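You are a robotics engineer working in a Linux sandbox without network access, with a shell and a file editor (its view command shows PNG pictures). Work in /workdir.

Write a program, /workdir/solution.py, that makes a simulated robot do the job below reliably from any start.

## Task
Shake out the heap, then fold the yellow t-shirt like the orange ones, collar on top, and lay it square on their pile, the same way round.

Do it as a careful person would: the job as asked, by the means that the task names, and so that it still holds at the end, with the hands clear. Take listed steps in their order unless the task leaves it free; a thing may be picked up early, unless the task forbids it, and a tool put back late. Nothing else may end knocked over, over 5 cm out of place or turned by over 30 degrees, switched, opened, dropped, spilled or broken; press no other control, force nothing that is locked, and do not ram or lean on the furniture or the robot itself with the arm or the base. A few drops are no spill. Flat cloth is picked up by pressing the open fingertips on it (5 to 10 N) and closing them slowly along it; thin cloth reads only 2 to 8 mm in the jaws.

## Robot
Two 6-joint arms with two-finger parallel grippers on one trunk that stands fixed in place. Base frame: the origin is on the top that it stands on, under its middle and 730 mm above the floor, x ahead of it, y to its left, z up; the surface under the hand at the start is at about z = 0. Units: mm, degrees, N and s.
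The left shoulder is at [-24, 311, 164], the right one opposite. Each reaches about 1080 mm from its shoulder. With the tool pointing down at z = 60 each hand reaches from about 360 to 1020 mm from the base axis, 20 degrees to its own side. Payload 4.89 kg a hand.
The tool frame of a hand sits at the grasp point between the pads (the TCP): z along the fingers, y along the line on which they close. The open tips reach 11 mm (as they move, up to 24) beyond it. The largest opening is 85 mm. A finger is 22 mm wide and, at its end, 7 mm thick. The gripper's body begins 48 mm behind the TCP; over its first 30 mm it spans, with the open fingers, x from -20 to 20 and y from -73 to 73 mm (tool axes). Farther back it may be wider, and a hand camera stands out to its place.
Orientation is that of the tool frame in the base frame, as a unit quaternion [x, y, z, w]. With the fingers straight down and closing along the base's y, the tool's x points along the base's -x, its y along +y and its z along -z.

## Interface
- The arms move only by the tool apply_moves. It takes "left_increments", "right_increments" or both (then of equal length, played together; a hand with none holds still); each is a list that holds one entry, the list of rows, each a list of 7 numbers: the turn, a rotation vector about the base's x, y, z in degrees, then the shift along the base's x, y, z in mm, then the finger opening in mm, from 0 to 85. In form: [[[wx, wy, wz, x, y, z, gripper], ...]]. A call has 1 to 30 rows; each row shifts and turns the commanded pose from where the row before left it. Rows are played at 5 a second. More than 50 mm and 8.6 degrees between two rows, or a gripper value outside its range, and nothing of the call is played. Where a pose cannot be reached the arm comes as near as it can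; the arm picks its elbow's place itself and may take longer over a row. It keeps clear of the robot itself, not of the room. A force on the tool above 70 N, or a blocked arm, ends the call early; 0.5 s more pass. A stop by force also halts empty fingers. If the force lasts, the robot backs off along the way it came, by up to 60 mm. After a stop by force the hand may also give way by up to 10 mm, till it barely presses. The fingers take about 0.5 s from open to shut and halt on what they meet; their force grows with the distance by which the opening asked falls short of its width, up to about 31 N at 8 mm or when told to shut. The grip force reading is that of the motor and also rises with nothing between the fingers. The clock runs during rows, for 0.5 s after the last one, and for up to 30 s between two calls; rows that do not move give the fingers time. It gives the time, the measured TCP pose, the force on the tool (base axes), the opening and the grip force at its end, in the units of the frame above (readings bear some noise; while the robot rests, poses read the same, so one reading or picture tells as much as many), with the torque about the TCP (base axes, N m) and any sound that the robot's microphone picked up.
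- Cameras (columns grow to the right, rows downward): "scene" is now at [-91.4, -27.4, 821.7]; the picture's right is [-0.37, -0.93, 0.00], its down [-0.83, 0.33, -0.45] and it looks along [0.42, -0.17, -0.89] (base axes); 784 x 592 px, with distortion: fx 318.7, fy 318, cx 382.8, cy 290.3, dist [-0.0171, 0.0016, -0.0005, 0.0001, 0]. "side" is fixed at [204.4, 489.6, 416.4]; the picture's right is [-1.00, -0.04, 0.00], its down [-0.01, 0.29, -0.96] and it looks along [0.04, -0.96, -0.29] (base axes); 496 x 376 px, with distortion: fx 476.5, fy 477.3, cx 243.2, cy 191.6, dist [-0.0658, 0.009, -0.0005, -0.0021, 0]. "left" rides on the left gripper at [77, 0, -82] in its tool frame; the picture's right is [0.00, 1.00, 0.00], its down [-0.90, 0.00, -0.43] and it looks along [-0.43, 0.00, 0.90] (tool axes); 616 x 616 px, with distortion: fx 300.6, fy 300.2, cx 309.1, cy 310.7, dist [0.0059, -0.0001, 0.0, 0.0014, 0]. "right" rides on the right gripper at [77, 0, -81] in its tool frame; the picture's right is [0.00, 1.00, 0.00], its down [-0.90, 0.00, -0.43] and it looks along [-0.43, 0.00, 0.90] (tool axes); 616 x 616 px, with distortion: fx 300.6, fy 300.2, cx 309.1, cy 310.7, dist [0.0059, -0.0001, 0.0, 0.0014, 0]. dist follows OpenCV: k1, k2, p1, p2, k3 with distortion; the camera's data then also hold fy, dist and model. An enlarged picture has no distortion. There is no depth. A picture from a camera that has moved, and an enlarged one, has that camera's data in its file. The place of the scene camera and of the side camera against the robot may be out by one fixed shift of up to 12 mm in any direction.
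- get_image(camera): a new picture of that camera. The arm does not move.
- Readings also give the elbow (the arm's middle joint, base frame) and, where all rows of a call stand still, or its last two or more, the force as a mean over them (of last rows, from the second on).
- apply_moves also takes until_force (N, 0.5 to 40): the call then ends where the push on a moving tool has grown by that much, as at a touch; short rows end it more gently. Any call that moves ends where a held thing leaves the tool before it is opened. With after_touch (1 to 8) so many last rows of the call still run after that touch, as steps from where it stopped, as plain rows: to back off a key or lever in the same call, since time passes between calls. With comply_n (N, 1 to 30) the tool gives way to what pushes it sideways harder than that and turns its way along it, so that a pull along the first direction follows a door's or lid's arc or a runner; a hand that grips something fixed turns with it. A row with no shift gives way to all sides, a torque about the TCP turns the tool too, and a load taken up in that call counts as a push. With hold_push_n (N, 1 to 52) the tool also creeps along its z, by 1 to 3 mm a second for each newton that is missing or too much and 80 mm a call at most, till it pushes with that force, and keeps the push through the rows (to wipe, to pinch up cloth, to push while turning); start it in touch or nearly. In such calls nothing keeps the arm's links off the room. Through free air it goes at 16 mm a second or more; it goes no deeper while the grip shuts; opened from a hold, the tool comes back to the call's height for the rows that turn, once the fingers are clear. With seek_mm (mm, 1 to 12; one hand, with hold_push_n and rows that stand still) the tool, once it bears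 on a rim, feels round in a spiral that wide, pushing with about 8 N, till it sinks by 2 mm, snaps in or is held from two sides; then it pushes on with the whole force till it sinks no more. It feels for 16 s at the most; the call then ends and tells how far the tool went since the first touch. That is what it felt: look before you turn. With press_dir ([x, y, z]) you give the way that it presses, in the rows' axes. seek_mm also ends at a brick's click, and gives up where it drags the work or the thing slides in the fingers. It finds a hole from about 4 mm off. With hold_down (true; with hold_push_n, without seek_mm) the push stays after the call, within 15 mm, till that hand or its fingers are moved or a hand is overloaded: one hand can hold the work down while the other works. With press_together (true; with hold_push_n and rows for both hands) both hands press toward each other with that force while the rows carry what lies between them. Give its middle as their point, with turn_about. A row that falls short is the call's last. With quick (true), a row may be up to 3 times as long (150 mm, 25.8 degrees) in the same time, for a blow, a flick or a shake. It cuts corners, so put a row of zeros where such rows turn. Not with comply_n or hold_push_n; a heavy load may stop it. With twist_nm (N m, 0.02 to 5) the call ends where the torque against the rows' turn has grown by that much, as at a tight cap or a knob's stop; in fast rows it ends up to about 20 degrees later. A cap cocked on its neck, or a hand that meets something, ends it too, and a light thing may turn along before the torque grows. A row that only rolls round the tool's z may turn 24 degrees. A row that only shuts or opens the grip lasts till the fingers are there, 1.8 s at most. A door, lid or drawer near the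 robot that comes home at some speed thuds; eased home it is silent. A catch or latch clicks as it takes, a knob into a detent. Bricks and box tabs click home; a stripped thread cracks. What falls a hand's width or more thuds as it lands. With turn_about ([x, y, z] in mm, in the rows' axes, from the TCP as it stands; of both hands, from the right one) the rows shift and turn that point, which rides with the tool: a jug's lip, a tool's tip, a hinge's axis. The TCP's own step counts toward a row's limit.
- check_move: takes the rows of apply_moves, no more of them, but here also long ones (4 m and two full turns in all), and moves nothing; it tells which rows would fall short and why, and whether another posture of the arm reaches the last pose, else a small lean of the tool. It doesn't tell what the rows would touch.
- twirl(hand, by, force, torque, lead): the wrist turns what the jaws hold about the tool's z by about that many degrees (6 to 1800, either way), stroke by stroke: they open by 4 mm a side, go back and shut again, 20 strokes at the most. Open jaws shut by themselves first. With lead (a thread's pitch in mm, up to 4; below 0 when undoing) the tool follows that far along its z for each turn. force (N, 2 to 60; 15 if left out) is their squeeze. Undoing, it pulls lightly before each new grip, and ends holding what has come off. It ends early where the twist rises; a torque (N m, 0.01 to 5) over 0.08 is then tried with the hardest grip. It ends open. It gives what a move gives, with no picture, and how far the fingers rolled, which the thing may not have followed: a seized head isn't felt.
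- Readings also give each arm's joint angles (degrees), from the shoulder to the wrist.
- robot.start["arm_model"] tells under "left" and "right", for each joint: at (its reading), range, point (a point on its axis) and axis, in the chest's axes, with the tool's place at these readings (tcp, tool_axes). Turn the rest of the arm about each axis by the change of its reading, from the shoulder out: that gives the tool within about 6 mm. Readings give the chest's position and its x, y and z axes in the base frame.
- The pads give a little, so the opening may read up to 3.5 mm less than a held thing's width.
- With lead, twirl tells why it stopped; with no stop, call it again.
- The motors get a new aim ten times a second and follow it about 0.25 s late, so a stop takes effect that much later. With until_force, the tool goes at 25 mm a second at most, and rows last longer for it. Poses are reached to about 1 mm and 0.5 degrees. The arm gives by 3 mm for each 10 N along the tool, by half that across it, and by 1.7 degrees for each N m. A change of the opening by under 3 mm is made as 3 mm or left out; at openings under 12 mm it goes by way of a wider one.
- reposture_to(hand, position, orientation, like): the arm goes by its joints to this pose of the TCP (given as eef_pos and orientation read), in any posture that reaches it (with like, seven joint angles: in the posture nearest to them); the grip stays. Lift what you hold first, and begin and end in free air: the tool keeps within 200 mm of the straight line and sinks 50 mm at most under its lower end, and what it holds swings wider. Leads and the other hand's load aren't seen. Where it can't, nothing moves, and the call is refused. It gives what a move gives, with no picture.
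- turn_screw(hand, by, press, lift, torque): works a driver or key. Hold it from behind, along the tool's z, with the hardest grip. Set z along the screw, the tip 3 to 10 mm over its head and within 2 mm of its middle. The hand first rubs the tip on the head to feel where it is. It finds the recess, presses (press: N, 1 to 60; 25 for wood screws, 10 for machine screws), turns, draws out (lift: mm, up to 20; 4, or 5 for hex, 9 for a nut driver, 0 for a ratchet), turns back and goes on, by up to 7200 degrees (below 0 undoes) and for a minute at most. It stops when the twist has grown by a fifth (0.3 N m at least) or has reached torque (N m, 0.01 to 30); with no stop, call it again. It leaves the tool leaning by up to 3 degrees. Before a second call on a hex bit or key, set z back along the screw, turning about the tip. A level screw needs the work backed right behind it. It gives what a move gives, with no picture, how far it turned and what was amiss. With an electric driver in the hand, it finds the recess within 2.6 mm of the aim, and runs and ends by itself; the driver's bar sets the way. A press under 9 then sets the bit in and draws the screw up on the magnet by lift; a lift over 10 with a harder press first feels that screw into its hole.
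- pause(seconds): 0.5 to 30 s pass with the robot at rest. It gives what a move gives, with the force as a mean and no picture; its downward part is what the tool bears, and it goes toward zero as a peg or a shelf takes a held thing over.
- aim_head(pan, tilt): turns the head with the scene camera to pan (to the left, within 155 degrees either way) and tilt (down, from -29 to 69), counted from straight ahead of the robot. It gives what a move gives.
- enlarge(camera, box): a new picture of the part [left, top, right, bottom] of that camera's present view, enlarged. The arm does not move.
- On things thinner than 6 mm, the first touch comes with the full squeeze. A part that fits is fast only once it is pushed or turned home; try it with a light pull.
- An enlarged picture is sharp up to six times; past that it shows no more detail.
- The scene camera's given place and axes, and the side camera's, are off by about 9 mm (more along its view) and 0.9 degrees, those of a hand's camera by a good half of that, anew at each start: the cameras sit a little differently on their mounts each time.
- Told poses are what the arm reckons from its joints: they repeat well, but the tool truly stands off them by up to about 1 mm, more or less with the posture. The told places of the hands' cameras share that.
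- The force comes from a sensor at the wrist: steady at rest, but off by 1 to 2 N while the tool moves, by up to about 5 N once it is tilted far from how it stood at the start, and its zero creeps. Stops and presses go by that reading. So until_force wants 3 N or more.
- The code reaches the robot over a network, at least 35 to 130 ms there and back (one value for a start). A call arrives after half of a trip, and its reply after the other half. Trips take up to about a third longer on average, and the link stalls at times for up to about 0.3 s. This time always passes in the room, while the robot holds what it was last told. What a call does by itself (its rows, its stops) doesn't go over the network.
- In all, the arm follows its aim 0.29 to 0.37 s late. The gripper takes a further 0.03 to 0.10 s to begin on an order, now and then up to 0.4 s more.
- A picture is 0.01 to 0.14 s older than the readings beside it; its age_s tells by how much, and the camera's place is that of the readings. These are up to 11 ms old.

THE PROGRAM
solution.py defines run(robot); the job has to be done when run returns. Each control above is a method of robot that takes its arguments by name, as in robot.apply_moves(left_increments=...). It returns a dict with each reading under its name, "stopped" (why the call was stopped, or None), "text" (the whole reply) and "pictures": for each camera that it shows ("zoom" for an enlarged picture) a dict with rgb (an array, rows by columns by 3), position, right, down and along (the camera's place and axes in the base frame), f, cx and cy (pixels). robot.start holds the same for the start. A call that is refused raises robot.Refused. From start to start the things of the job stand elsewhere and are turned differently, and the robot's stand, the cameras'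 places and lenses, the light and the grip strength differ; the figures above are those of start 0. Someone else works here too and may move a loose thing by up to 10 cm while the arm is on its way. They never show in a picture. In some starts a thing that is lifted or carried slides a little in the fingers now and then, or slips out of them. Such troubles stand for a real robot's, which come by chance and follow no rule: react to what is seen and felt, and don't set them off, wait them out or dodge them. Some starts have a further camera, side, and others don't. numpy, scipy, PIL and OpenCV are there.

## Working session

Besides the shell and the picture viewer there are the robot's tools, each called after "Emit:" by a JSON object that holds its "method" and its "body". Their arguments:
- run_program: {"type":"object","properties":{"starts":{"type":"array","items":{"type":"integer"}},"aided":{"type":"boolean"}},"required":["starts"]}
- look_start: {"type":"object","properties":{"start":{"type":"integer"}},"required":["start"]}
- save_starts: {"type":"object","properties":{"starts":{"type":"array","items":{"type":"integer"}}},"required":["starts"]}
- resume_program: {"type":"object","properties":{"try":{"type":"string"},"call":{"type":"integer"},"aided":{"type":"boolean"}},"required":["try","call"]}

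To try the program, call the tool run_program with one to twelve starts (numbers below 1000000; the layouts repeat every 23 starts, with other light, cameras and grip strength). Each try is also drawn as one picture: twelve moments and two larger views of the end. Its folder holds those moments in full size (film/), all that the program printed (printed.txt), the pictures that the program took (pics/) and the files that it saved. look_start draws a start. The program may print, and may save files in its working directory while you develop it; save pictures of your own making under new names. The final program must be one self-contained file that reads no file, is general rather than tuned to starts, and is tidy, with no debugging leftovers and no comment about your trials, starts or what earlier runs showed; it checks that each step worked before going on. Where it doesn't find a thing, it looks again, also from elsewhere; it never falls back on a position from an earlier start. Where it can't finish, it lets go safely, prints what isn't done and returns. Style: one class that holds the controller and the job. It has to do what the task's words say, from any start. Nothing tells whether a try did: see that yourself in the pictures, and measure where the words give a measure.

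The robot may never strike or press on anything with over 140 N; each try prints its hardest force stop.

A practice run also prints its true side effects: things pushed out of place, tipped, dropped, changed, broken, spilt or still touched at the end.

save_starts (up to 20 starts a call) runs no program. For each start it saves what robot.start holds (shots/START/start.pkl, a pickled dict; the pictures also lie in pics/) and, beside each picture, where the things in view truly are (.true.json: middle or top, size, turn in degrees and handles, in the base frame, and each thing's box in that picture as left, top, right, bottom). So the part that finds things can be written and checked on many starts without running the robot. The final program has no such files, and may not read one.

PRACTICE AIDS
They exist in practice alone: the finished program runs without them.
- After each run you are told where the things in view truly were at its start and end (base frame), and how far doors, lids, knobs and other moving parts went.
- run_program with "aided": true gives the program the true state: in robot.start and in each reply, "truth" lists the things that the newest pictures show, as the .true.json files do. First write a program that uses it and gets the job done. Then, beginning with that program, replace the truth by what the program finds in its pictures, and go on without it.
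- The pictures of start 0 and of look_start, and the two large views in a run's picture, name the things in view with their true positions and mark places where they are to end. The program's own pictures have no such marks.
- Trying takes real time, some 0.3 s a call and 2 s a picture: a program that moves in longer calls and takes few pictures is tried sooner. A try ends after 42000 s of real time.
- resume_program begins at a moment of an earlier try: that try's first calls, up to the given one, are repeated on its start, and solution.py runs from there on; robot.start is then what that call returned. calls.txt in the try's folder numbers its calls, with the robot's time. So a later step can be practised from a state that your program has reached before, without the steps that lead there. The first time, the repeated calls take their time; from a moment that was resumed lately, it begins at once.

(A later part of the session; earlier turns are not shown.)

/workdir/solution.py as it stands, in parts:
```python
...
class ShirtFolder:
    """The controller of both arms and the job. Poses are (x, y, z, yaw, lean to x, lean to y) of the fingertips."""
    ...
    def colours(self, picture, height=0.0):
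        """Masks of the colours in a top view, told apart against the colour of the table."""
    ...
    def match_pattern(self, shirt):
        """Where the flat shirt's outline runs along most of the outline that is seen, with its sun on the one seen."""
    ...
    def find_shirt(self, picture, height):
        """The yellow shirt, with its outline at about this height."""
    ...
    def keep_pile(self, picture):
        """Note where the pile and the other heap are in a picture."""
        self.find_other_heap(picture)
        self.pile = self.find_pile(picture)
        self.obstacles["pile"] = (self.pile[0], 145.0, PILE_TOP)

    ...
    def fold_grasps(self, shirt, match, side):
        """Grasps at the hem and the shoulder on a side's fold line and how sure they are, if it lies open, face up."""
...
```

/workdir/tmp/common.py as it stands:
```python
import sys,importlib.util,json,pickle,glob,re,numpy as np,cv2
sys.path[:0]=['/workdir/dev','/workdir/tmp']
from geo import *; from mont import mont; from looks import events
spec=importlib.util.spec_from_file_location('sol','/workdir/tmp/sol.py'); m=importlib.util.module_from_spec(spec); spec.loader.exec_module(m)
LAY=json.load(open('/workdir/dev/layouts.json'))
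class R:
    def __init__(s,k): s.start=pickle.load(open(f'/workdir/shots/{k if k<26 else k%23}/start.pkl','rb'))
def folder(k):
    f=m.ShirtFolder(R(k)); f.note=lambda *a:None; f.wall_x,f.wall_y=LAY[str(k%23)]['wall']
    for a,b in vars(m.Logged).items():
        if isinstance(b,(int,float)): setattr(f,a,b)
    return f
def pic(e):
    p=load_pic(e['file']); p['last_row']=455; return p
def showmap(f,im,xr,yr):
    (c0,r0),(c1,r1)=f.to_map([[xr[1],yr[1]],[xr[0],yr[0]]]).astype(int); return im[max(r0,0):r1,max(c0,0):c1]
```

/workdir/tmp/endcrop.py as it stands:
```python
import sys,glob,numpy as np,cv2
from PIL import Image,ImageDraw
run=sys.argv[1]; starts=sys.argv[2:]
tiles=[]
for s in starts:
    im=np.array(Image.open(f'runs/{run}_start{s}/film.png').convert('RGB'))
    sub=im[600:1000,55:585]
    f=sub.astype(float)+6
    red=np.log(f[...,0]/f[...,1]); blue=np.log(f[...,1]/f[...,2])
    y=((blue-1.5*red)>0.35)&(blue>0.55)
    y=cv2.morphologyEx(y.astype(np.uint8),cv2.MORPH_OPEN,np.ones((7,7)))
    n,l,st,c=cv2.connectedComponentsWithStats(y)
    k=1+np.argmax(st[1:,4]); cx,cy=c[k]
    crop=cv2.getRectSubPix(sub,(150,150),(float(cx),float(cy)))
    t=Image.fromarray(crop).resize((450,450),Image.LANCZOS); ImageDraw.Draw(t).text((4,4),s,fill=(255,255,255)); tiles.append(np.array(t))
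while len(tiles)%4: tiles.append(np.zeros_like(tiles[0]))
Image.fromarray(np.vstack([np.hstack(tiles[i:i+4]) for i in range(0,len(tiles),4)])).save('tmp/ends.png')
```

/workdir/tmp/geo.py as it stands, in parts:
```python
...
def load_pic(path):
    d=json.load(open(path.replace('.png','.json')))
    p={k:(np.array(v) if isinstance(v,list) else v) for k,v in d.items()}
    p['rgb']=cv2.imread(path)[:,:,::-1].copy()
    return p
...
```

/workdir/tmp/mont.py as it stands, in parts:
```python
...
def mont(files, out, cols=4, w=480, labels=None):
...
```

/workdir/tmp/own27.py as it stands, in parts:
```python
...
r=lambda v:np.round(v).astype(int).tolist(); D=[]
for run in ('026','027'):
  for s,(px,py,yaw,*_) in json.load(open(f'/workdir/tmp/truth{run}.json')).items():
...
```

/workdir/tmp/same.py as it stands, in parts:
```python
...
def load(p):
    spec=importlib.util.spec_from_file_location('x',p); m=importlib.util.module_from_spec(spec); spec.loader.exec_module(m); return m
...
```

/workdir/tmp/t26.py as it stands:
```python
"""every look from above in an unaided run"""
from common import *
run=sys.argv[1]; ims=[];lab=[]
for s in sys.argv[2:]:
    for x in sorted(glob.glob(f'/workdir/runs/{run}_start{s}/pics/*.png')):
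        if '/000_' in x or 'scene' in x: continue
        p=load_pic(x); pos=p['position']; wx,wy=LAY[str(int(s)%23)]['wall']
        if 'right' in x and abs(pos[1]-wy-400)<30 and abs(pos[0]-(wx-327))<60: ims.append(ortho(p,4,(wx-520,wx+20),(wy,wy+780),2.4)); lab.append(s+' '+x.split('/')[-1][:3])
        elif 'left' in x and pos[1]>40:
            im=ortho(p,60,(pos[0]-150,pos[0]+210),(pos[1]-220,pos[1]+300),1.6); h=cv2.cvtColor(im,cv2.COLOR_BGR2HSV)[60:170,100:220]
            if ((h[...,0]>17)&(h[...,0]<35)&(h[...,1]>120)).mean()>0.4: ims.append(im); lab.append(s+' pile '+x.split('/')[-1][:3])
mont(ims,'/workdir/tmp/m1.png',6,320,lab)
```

```bash
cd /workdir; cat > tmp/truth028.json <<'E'
{"988414":[237,152,-88,235,151,353,157],"347208":[248,127,-88,243,130,364,140],"782161":[248,127,-88,240,131,355,151],"836273":[225,174,-89,218,173,335,172],
"956682":[216,207,-86,208,198,339,210],"396694":[147,211,-86,137,214,254,216],"447404":[230,216,-94,223,223,343,212],"348932":[219,180,-81,213,175,336,180],
"878922":[251,126,-88,240,130,367,128],"696642":[136,211,-93,133,211,257,209],"647851":[244,128,-90,239,131,359,133],"328444":[75,197,-91,374,-213,307,-369]}
E
cd tmp; sed -i "s/for run in ('026','027'):/for run in sys.argv[1:]:/" own27.py; python3 own27.py 028
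python3 - <<'E'
import json; T=json.load(open('truth028.json')); json.dump(T,open('truth028all.json','w')); T.pop('328444'); json.dump(T,open('truth028.json','w'))
E
sed -i 's/Z=66\./Z=55./' e26.py; python3 e26.py 028; cd ..; python3 tmp/endcrop.py 028 988414 347208 782161 836273 956682 396694 447404 348932 878922 696642 647851
```

```text
028 988414 rej pile [224, 200] own [-2, 17] [12, 2] sum [14, 14] col 0 jut [19, 12] | true frame [0, 15] [12, 7] sum [15, 19] minrect [14, 18] box [-6, -2]
028 988414 END pile [222, 200] own [-4, 15] [-3, 1] sum [11, -3] col 8 jut [14, 9] | true frame [-1, 9] [-4, 6] sum [8, 2] minrect [8, 2] box [-6, -14]
028 347208 END pile [222, 198] own [-4, 12] [-12, -1] sum [7, -13] col 1 jut [11, 4] | true frame [-4, 9] [-8, 2] sum [5, -6] minrect [8, -13] box [-10, -19]
028 782161 END pile [222, 198] own [-2, 13] [-15, 6] sum [12, -9] col 2 jut [13, 3] | true frame [1, 11] [-14, 10] sum [12, -4] minrect [8, -11] box [-7, -16]
028 836273 END pile [226, 202] own [-1, 7] [-2, 5] sum [6, 3] col 6 jut [13, 11] | true frame [2, 6] [3, 9] sum [8, 12] minrect [8, 10] box [-8, -3]
028 956682 END pile [224, 200] own [2, 6] [11, 4] sum [8, 15] col 1 jut [10, 9] | true frame [3, 5] [15, 6] sum [8, 21] minrect [7, 21] box [-6, 5]
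028 396694 END pile [224, 202] own [1, 1] [-12, 1] sum [2, -11] col 1 jut [8, 11] | true frame [5, -1] [-9, 5] sum [4, -4] minrect [6, -8] box [-11, -23]
028 447404 END pile [223, 199] own [-1, 6] [-15, 3] sum [5, -12] col 7 jut [10, 6] | true frame [0, 6] [-13, 5] sum [6, -7] minrect [1, -7] box [-12, -17]
028 348932 END pile [221, 197] own [-1, 13] [7, -9] sum [12, -2] col 13 jut [13, 8] | true frame [0, 8] [9, -8] sum [8, 1] minrect [7, 2] box [-9, -14]
028 878922 rej pile [230, 206] own [-1, 3] [4, 19] sum [2, 22] col 7 jut [5, 7] | true frame [7, 3] [7, 26] sum [9, 33] minrect [8, 34] box [2, 22]
028 878922 END pile [230, 206] own [2, 3] [0, 11] sum [4, 11] col 7 jut [5, 6] | true frame [5, 7] [3, 20] sum [12, 23] minrect [8, 25] box [2, 13]
028 696642 rej pile [224, 200] own [-4, 13] [-10, -8] sum [9, -18] col 0 jut [14, 5] | true frame [-2, 12] [-6, -7] sum [10, -12] minrect [7, -13] box [-11, -19]
028 696642 END pile [222, 200] own [-4, 19] [-8, -4] sum [14, -13] col 1 jut [14, 4] | true frame [-4, 19] [-1, -2] sum [15, -3] minrect [12, -9] box [-4, -15]
028 647851 END pile [226, 203] own [-5, 11] [9, -5] sum [6, 4] col 9 jut [14, 10] | true frame [-2, 12] [10, 0] sum [10, 11] minrect [11, 9] box [-4, -2]
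028 328444 rej pile [221, 198] own [7, 0] [28, 10] sum [7, 37] col 3 jut [11, 17] | true frame [9, -2] [33, 10] sum [7, 42] minrect [5, 33] box [-12, 14]
[  2.4  -1.3   3.    3.9 224.  200.8] [1.8 2.2 2.  2.4 2.7 2.6]
988414 ends [-1, 9] sides [-4, 6] size-pile [8, 2] box-pile [-6, -14] jut [12, 10] collar 6 turn 0 | true middle [-2, -1] neck [116, 1] cam [-7, 3]
347208 ends [-4, 9] sides [-8, 2] size-pile [5, -6] box-pile [-10, -19] jut [11, 5] collar 1 turn 2 | true middle [-5, 3] neck [116, 9] cam [-1, 4]
782161 ends [1, 11] sides [-14, 10] size-pile [12, -4] box-pile [-7, -16] jut [13, 3] collar 2 turn 4 | true middle [-8, 4] neck [108, 20] cam [-1, 0]
836273 ends [2, 6] sides [3, 9] size-pile [8, 12] box-pile [-8, -3] jut [13, 11] collar 5 turn 1 | true middle [-7, -1] neck [110, -4] cam [9, 4]
956682 ends [3, 5] sides [15, 6] size-pile [8, 21] box-pile [-6, 5] jut [11, 9] collar 2 turn 0 | true middle [-9, -8] neck [123, -6] cam [-2, 0]
396694 ends [5, -1] sides [-9, 5] size-pile [4, -4] box-pile [-11, -23] jut [7, 12] collar 5 turn 0 | true middle [-10, 4] neck [107, -2] cam [-6, -8]
447404 ends [0, 6] sides [-13, 5] size-pile [6, -7] box-pile [-12, -17] jut [12, 8] collar 7 turn 4 | true middle [-7, 6] neck [113, 4] cam [2, -10]
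348932 ends [0, 8] sides [9, -8] size-pile [8, 1] box-pile [-9, -14] jut [13, 9] collar 12 turn -1 | true middle [-7, -4] neck [116, -18] cam [4, 5]
878922 ends [5, 7] sides [3, 20] size-pile [12, 23] box-pile [2, 13] jut [5, 6] collar 9 turn 1 | true middle [-11, 4] neck [116, -2] cam [-3, -1]
696642 ends [-4, 19] sides [-1, -2] size-pile [15, -3] box-pile [-4, -15] jut [14, 4] collar 0 turn 3 | true middle [-3, 0] neck [121, 4] cam [-7, 5]
647851 ends [-2, 12] sides [10, 0] size-pile [10, 11] box-pile [-4, -2] jut [15, 9] collar 9 turn -2 | true middle [-5, 3] neck [115, 5] cam [3, -6]
```

View /workdir/tmp/m1.png

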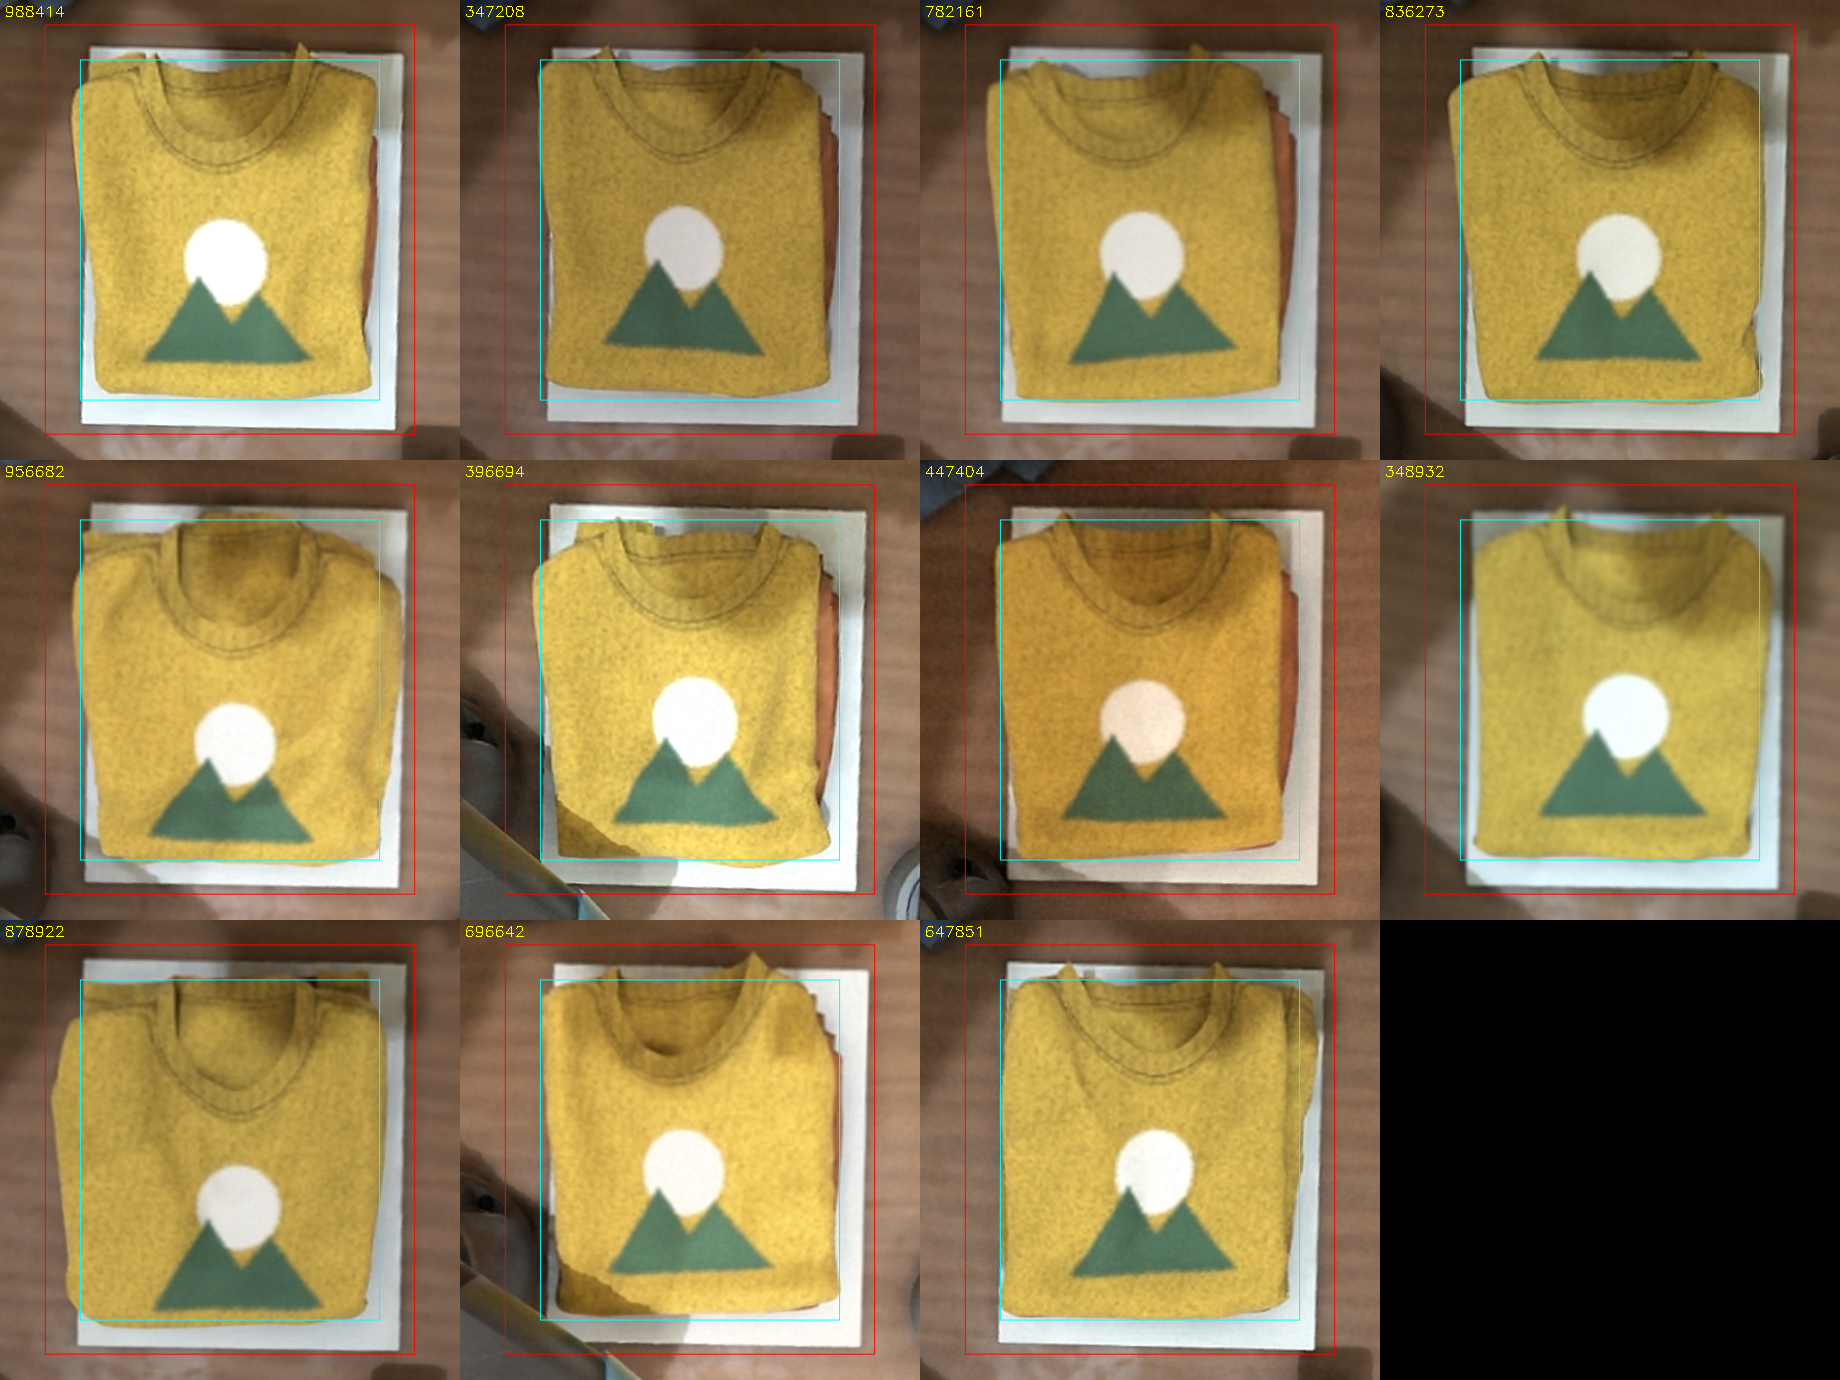

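View /workdir/tmp/ends.png

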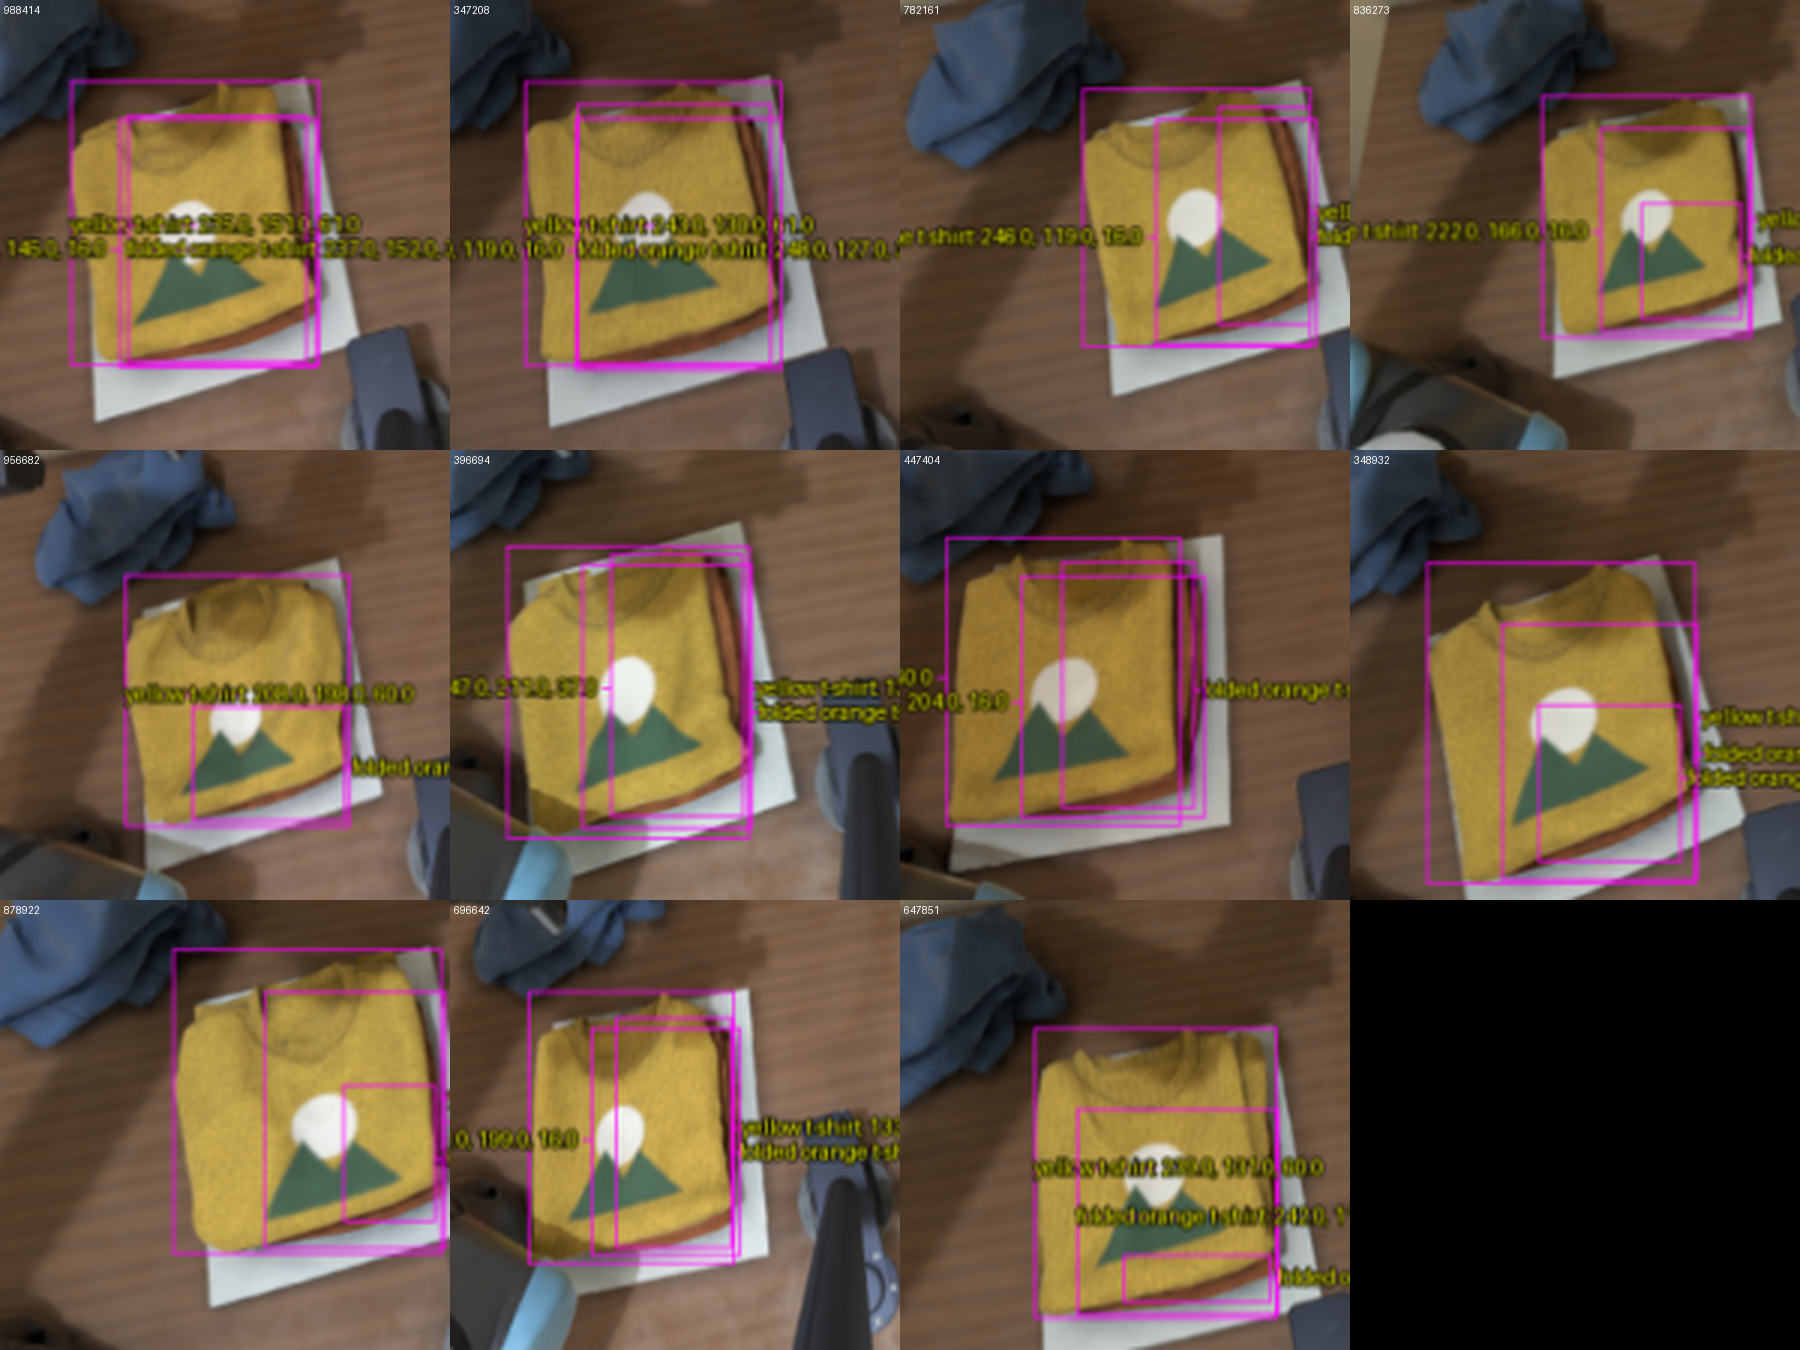

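View /workdir/runs/028_start328444/film.png

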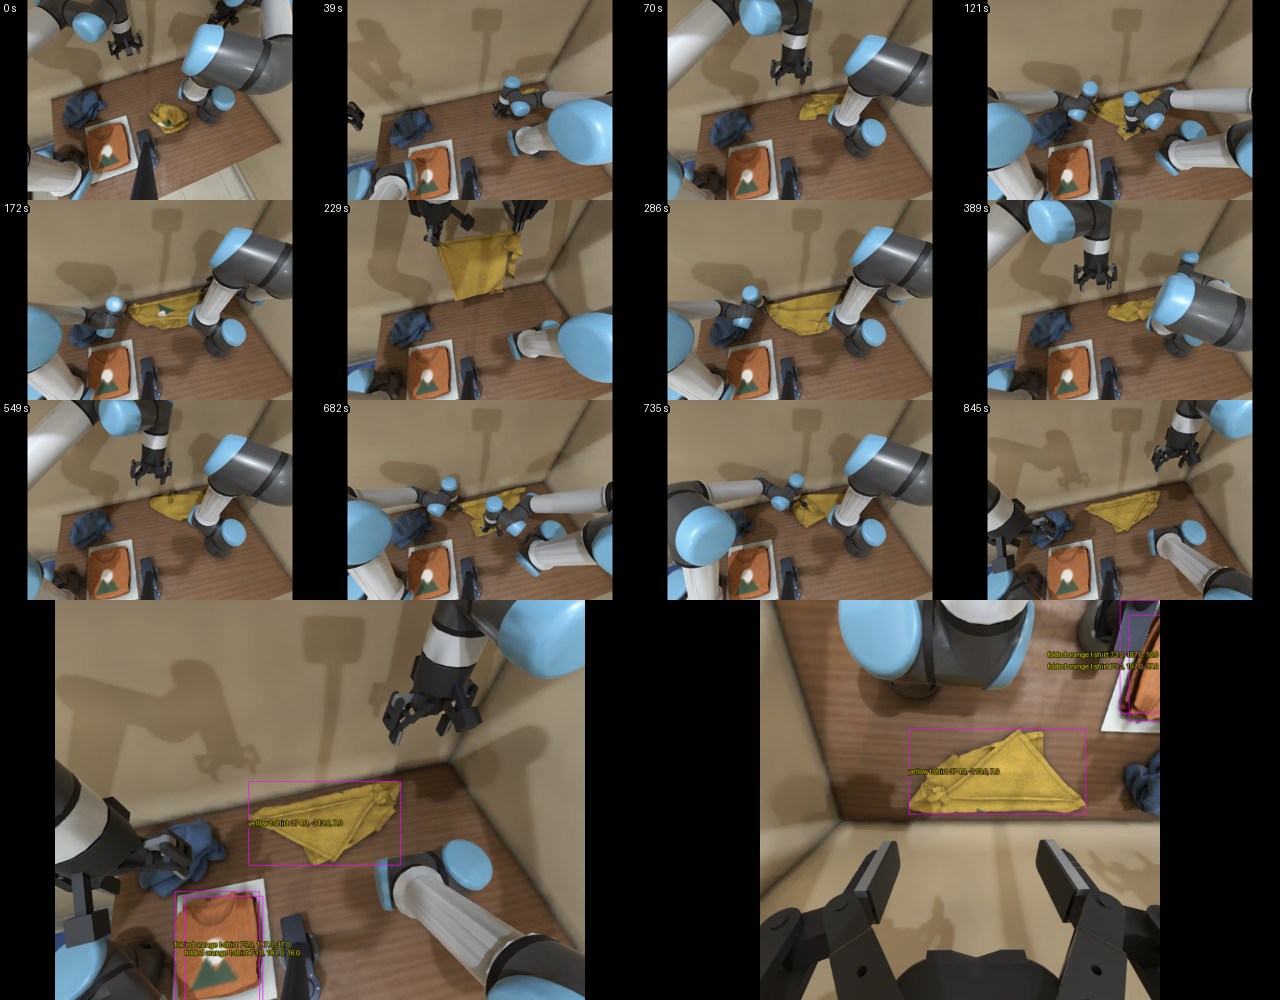

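```bash
cd /workdir/tmp; python3 t26.py 028 988414 782161; cp m1.png m2.png; python3 t26.py 028 328444; python3 -c "
from PIL import Image; print(Image.open('m1.png').size,Image.open('m2.png').size)"
```

```text
(1920, 884) (1920, 1768)
```

View /workdir/tmp/m2.png

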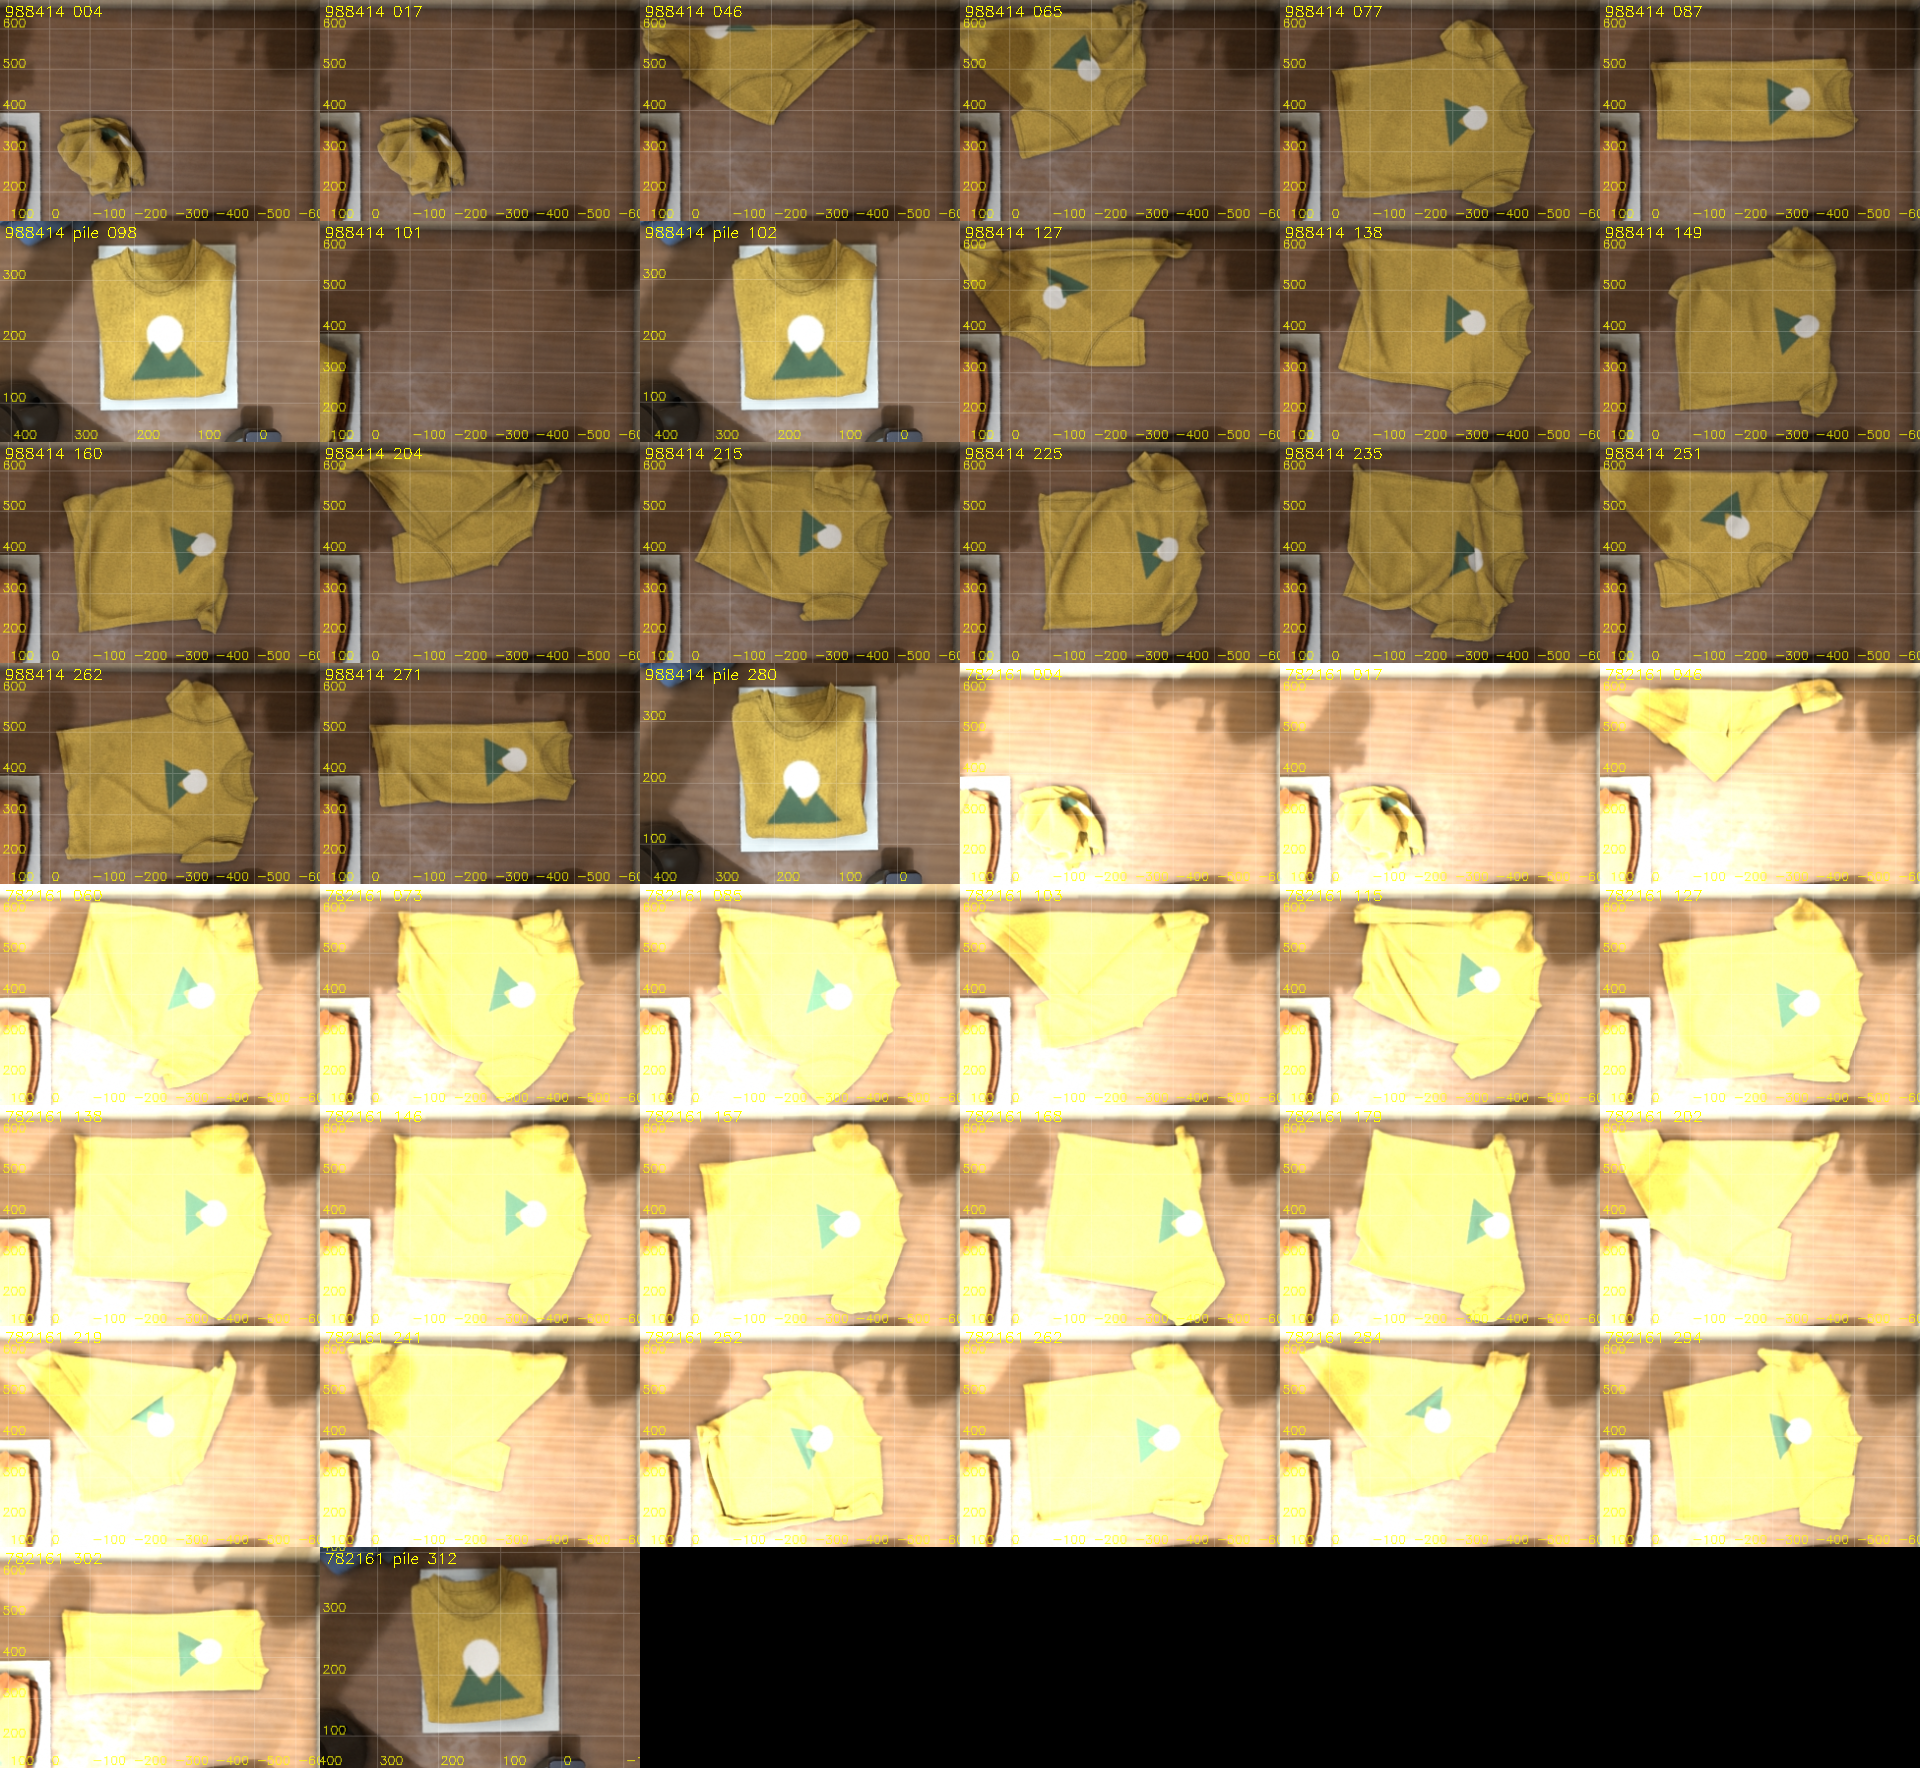

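View /workdir/tmp/m1.png

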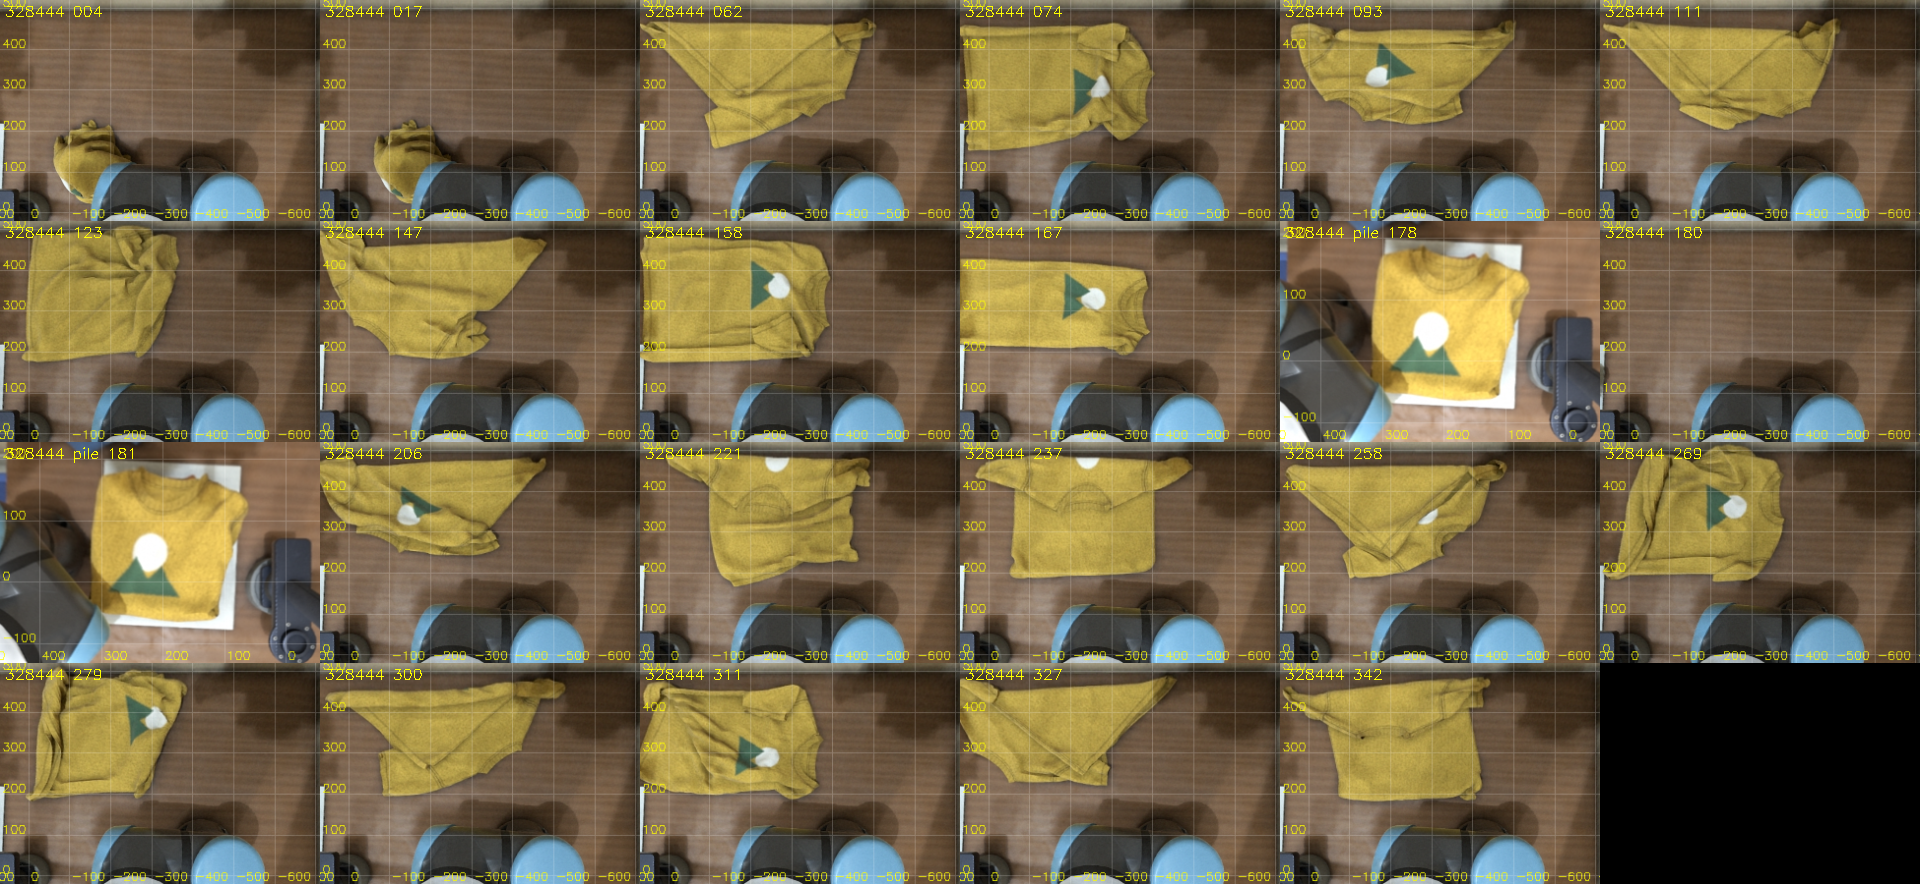

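```bash
cd /workdir; sed -n 390,470p solution.py; sed -n 963,981p solution.py; cd tmp; cat > o28.py <<'E'
from common import *
d='/workdir/runs/028_start782161'; k=782161
f=m.ShirtFolder(R(k)); f.wall_x,f.wall_y=LAY[str(k%23)]['wall']
L=[dict(load_pic(x),last_row=455) for x in sorted(glob.glob(d+'/pics/*_left.png'))]
f.keep_pile(L[1]); ims=[];lab=[]
for n in (60,73,85,115,127,138,146,157,262,294,302):
    p=dict(load_pic(f'{d}/pics/{n:03d}_right.png'),last_row=455); sh=f.find_shirt(p,4.); mt=f.match_pattern(sh); c=f.colours(p,4.)
    print(n,'sun',sh.sun,'white',(c['white']&sh.mask).sum(),'green',(c['green']&sh.mask).sum(),'score',mt and round(mt['score']),[f.fold_grasps(sh,mt,s) is not None for s in(-1,1)] if mt else None)
    im=np.zeros((*m.MAP_SHAPE,3),np.uint8); im[sh.mask]=(0,160,200); im[c['white']]=(255,255,255); im[c['green']]=(0,160,0)
    ims.append(showmap(f,im,(80,660),(-620,150))); lab.append(str(n))
mont(ims,'/workdir/tmp/m1.png',4,440,lab)
E
python3 o28.py
```

```text
    def top_view(self, picture, height=0.0):
        """Log colours of the plane at this height, seen from above, and where they are known."""
        u, v = self.project(picture, np.dstack([self.map_xy, np.full(MAP_SHAPE, height)]))
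        rows, cols = picture["rgb"].shape[:2]
        known = (u > 1) & (u < cols - 2) & (v > 1) & (v < min(rows - 2, picture.get("last_row", rows)))
        rgb = cv2.GaussianBlur(picture["rgb"].astype(np.float32), (0, 0), 0.6)
        return np.log(cv2.remap(rgb, u, v, cv2.INTER_LINEAR) + 6), known

    def on_table(self, margin=0.0):
        return (self.map_xy[..., 0] < self.wall_x - margin) & (self.map_xy[..., 1] > self.wall_y + margin)

    def colours(self, picture, height=0.0):
        """Masks of the colours in a top view, told apart against the colour of the table."""
        logs, known = self.top_view(picture, height)
        red, blue = logs[..., 0] - logs[..., 1], logs[..., 1] - logs[..., 2]
        hue, light = blue - 1.5 * red, logs[..., 1]
        known &= self.on_table(-4)
        wood = known & (hue < 0.1) & (red > 0.1) & (red < 0.42) & (self.map_xy[..., 0] > 100)
        if wood.sum() < 500:
            raise Trouble("the table is not in view")
        red, blue, hue, light = (c - np.median(c[wood][::7]) for c in (red, blue, hue, light))
        return dict(known=known, light=light,
                    yellow=known & (hue > 0.27) & (blue > 0.1) & (red > -0.32) & (light > -0.7),
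                    green=known & (hue > 0.35) & (red <= -0.32) & (blue > -0.2) & (light > -0.7),
                    white=known & (light > 0.35) & (red < -0.15) & (blue <= 0.1),
                    orange=known & (red > 0.08) & (blue > 0.05) & (hue < 0.1) & (light + red > 0.3),
                    reddish=known & (red > 0.1) & (light > -0.9),
                    blue=known & (red < -0.36) & (blue < -0.42))

    @staticmethod
    def largest(mask):
        count, labels, stats, _ = cv2.connectedComponentsWithStats(mask.astype(np.uint8), connectivity=4)
        return labels == 1 + np.argmax(stats[1:, cv2.CC_STAT_AREA]) if count > 1 else np.zeros_like(mask)

    @staticmethod
    def morph(mask, operation, size):
        disc = cv2.getStructuringElement(cv2.MORPH_ELLIPSE, (size, size))
        return cv2.morphologyEx(mask.astype(np.uint8), operation, disc) > 0

    @staticmethod
    def filled(mask):
        outlines, _ = cv2.findContours(mask.astype(np.uint8), cv2.RETR_EXTERNAL, cv2.CHAIN_APPROX_SIMPLE)
        return cv2.drawContours(np.zeros(mask.shape, np.uint8), outlines, -1, 1, -1) > 0

    @staticmethod
    def hull(mask):
        canvas = np.zeros(mask.shape, np.uint8)
        if mask.any():
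            cv2.fillConvexPoly(canvas, cv2.convexHull(cv2.findNonZero(mask.astype(np.uint8))), 1)
        return canvas > 0

    def shirt_mask(self, colours):
        """The yellow shirt with its motif in the top view."""
        yellow = self.morph(colours["yellow"], cv2.MORPH_OPEN, 3)
        body = self.largest(self.morph(yellow | colours["green"], cv2.MORPH_CLOSE, 3))
        if (body & yellow).sum() * MAP_STEP ** 2 < 3000:
            raise Trouble("the yellow shirt is not in view")
        return self.filled(body)

    def outline(self, mask):
        outlines, _ = cv2.findContours(mask.astype(np.uint8), cv2.RETR_EXTERNAL, cv2.CHAIN_APPROX_NONE)
        return self.to_table(max(outlines, key=len)[:, 0])

    # ---------------------------------------------------------------- pinching

    def pinch_poses(self, grasps, height, alone=False):
        """For each hand's grasp, the pose with most room, and their cost; alone, the other arm is left out."""
        options = {}
        for hand, grasp in grasps.items():
            poses, costs = [], []
            for rank, yaw in enumerate(grasp.yaws):
                rolls = np.abs([yaw, yaw + grasp.turn]) * (len(grasp.yaws) > 1)
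                place = grasp.place - 13 * abs(grasp.out @ direction(yaw + 90)) * grasp.out    # both fingers on cloth
                for tilt in grasp.tilts:
                    poses.append([*place, height, yaw, *(tilt * direction(yaw))])
                    costs.append(120 * (rank // 2) + 0.4 * tilt ** 2 + 0.005 * (rolls ** 2).sum()
                                 + 0.02 * (np.maximum(rolls - 110, 0) ** 3).sum())
            poses, other = np.array(poses), None if alone or len(grasps) > 1 else self.pose(OTHER[hand])
            above = poses + [0, 0, 60, 0, 0, 0]
            costs = costs + self.crowding(hand, poses, other)[0] + 0.5 * self.crowding(hand, above)[0]
            best = np.argsort(costs)[:32]
        if axes[1] @ local[1] < 0.97 or abs(axes[0, 0]) < 0.85 or not self.is_cloth(shirt.mask, outside).all():
            return None
        closings = closing_along(*(heading(axes[0]) + skew for skew in (0, -10, 10, -20, 20)))
        return Grasp(hem, closings), Grasp(shoulder, closings), fit + 2.5 + (shoulder - shirt.sun) @ axes[1] / 100

    def side_grasps(self, mask, match, side):
        """Grasps at the hem corner and the sleeve of one side and how sure they are, if both lie free."""
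        corner, sleeve = (self.find_corner(mask, match, kind, side) for kind in ("hem", "sleeve"))
        if corner is None:
            return None
        place = np.array([side * UPPER_SLEEVE, np.interp(UPPER_SLEEVE, *PATTERN[7:3:-1].T)])
        (point, local), fit = self.refit(match, place, (40 * side, 300), (285 * side, 490))
        upper = self.edge_point(mask, point, local[1])
        if fit > 0.56 and upper is not None:
            closings = closing_along(*(heading(local[0]) - 25 * side + skew for skew in (0, -25, 25, -50, 50, 90)))
            return self.corner_grasp(*corner[:2]), Grasp(upper, closings, local[1]), corner[2] + fit
        return sleeve and (self.corner_grasp(*corner[:2]), self.corner_grasp(*sleeve[:2]), corner[2] + sleeve[2])

    def side_hold(self, shirt, match):
60 sun [ 374.16475495 -335.58602711] white 5274 green 839 score 723 [False, False]
73 sun [ 398.76271186 -351.70762712] white 1527 green 909 score 1065 [False, False]
85 sun None white 477 green 0 score 849 [False, False]
115 sun [ 437.01792115 -373.94623656] white 1180 green 854 score 772 [False, False]
127 sun [ 324.97465582 -258.15644556] white 7150 green 875 score 871 [False, False]
138 sun [ 308.70298654 -218.38660978] white 8117 green 866 score 967 [False, False]
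146 sun [ 307.50486787 -218.09388039] white 7165 green 860 score 990 [False, False]
157 sun [ 329.06832132 -255.82892981] white 7705 green 885 score 907 [False, False]
262 sun None white 342 green 0 score 724 [False, False]
294 sun [ 414.44575472 -364.81839623] white 993 green 773 score 980 [True, False]
302 sun [ 413.58350951 -385.49048626] white 1036 green 890 score 544 [False, False]
```

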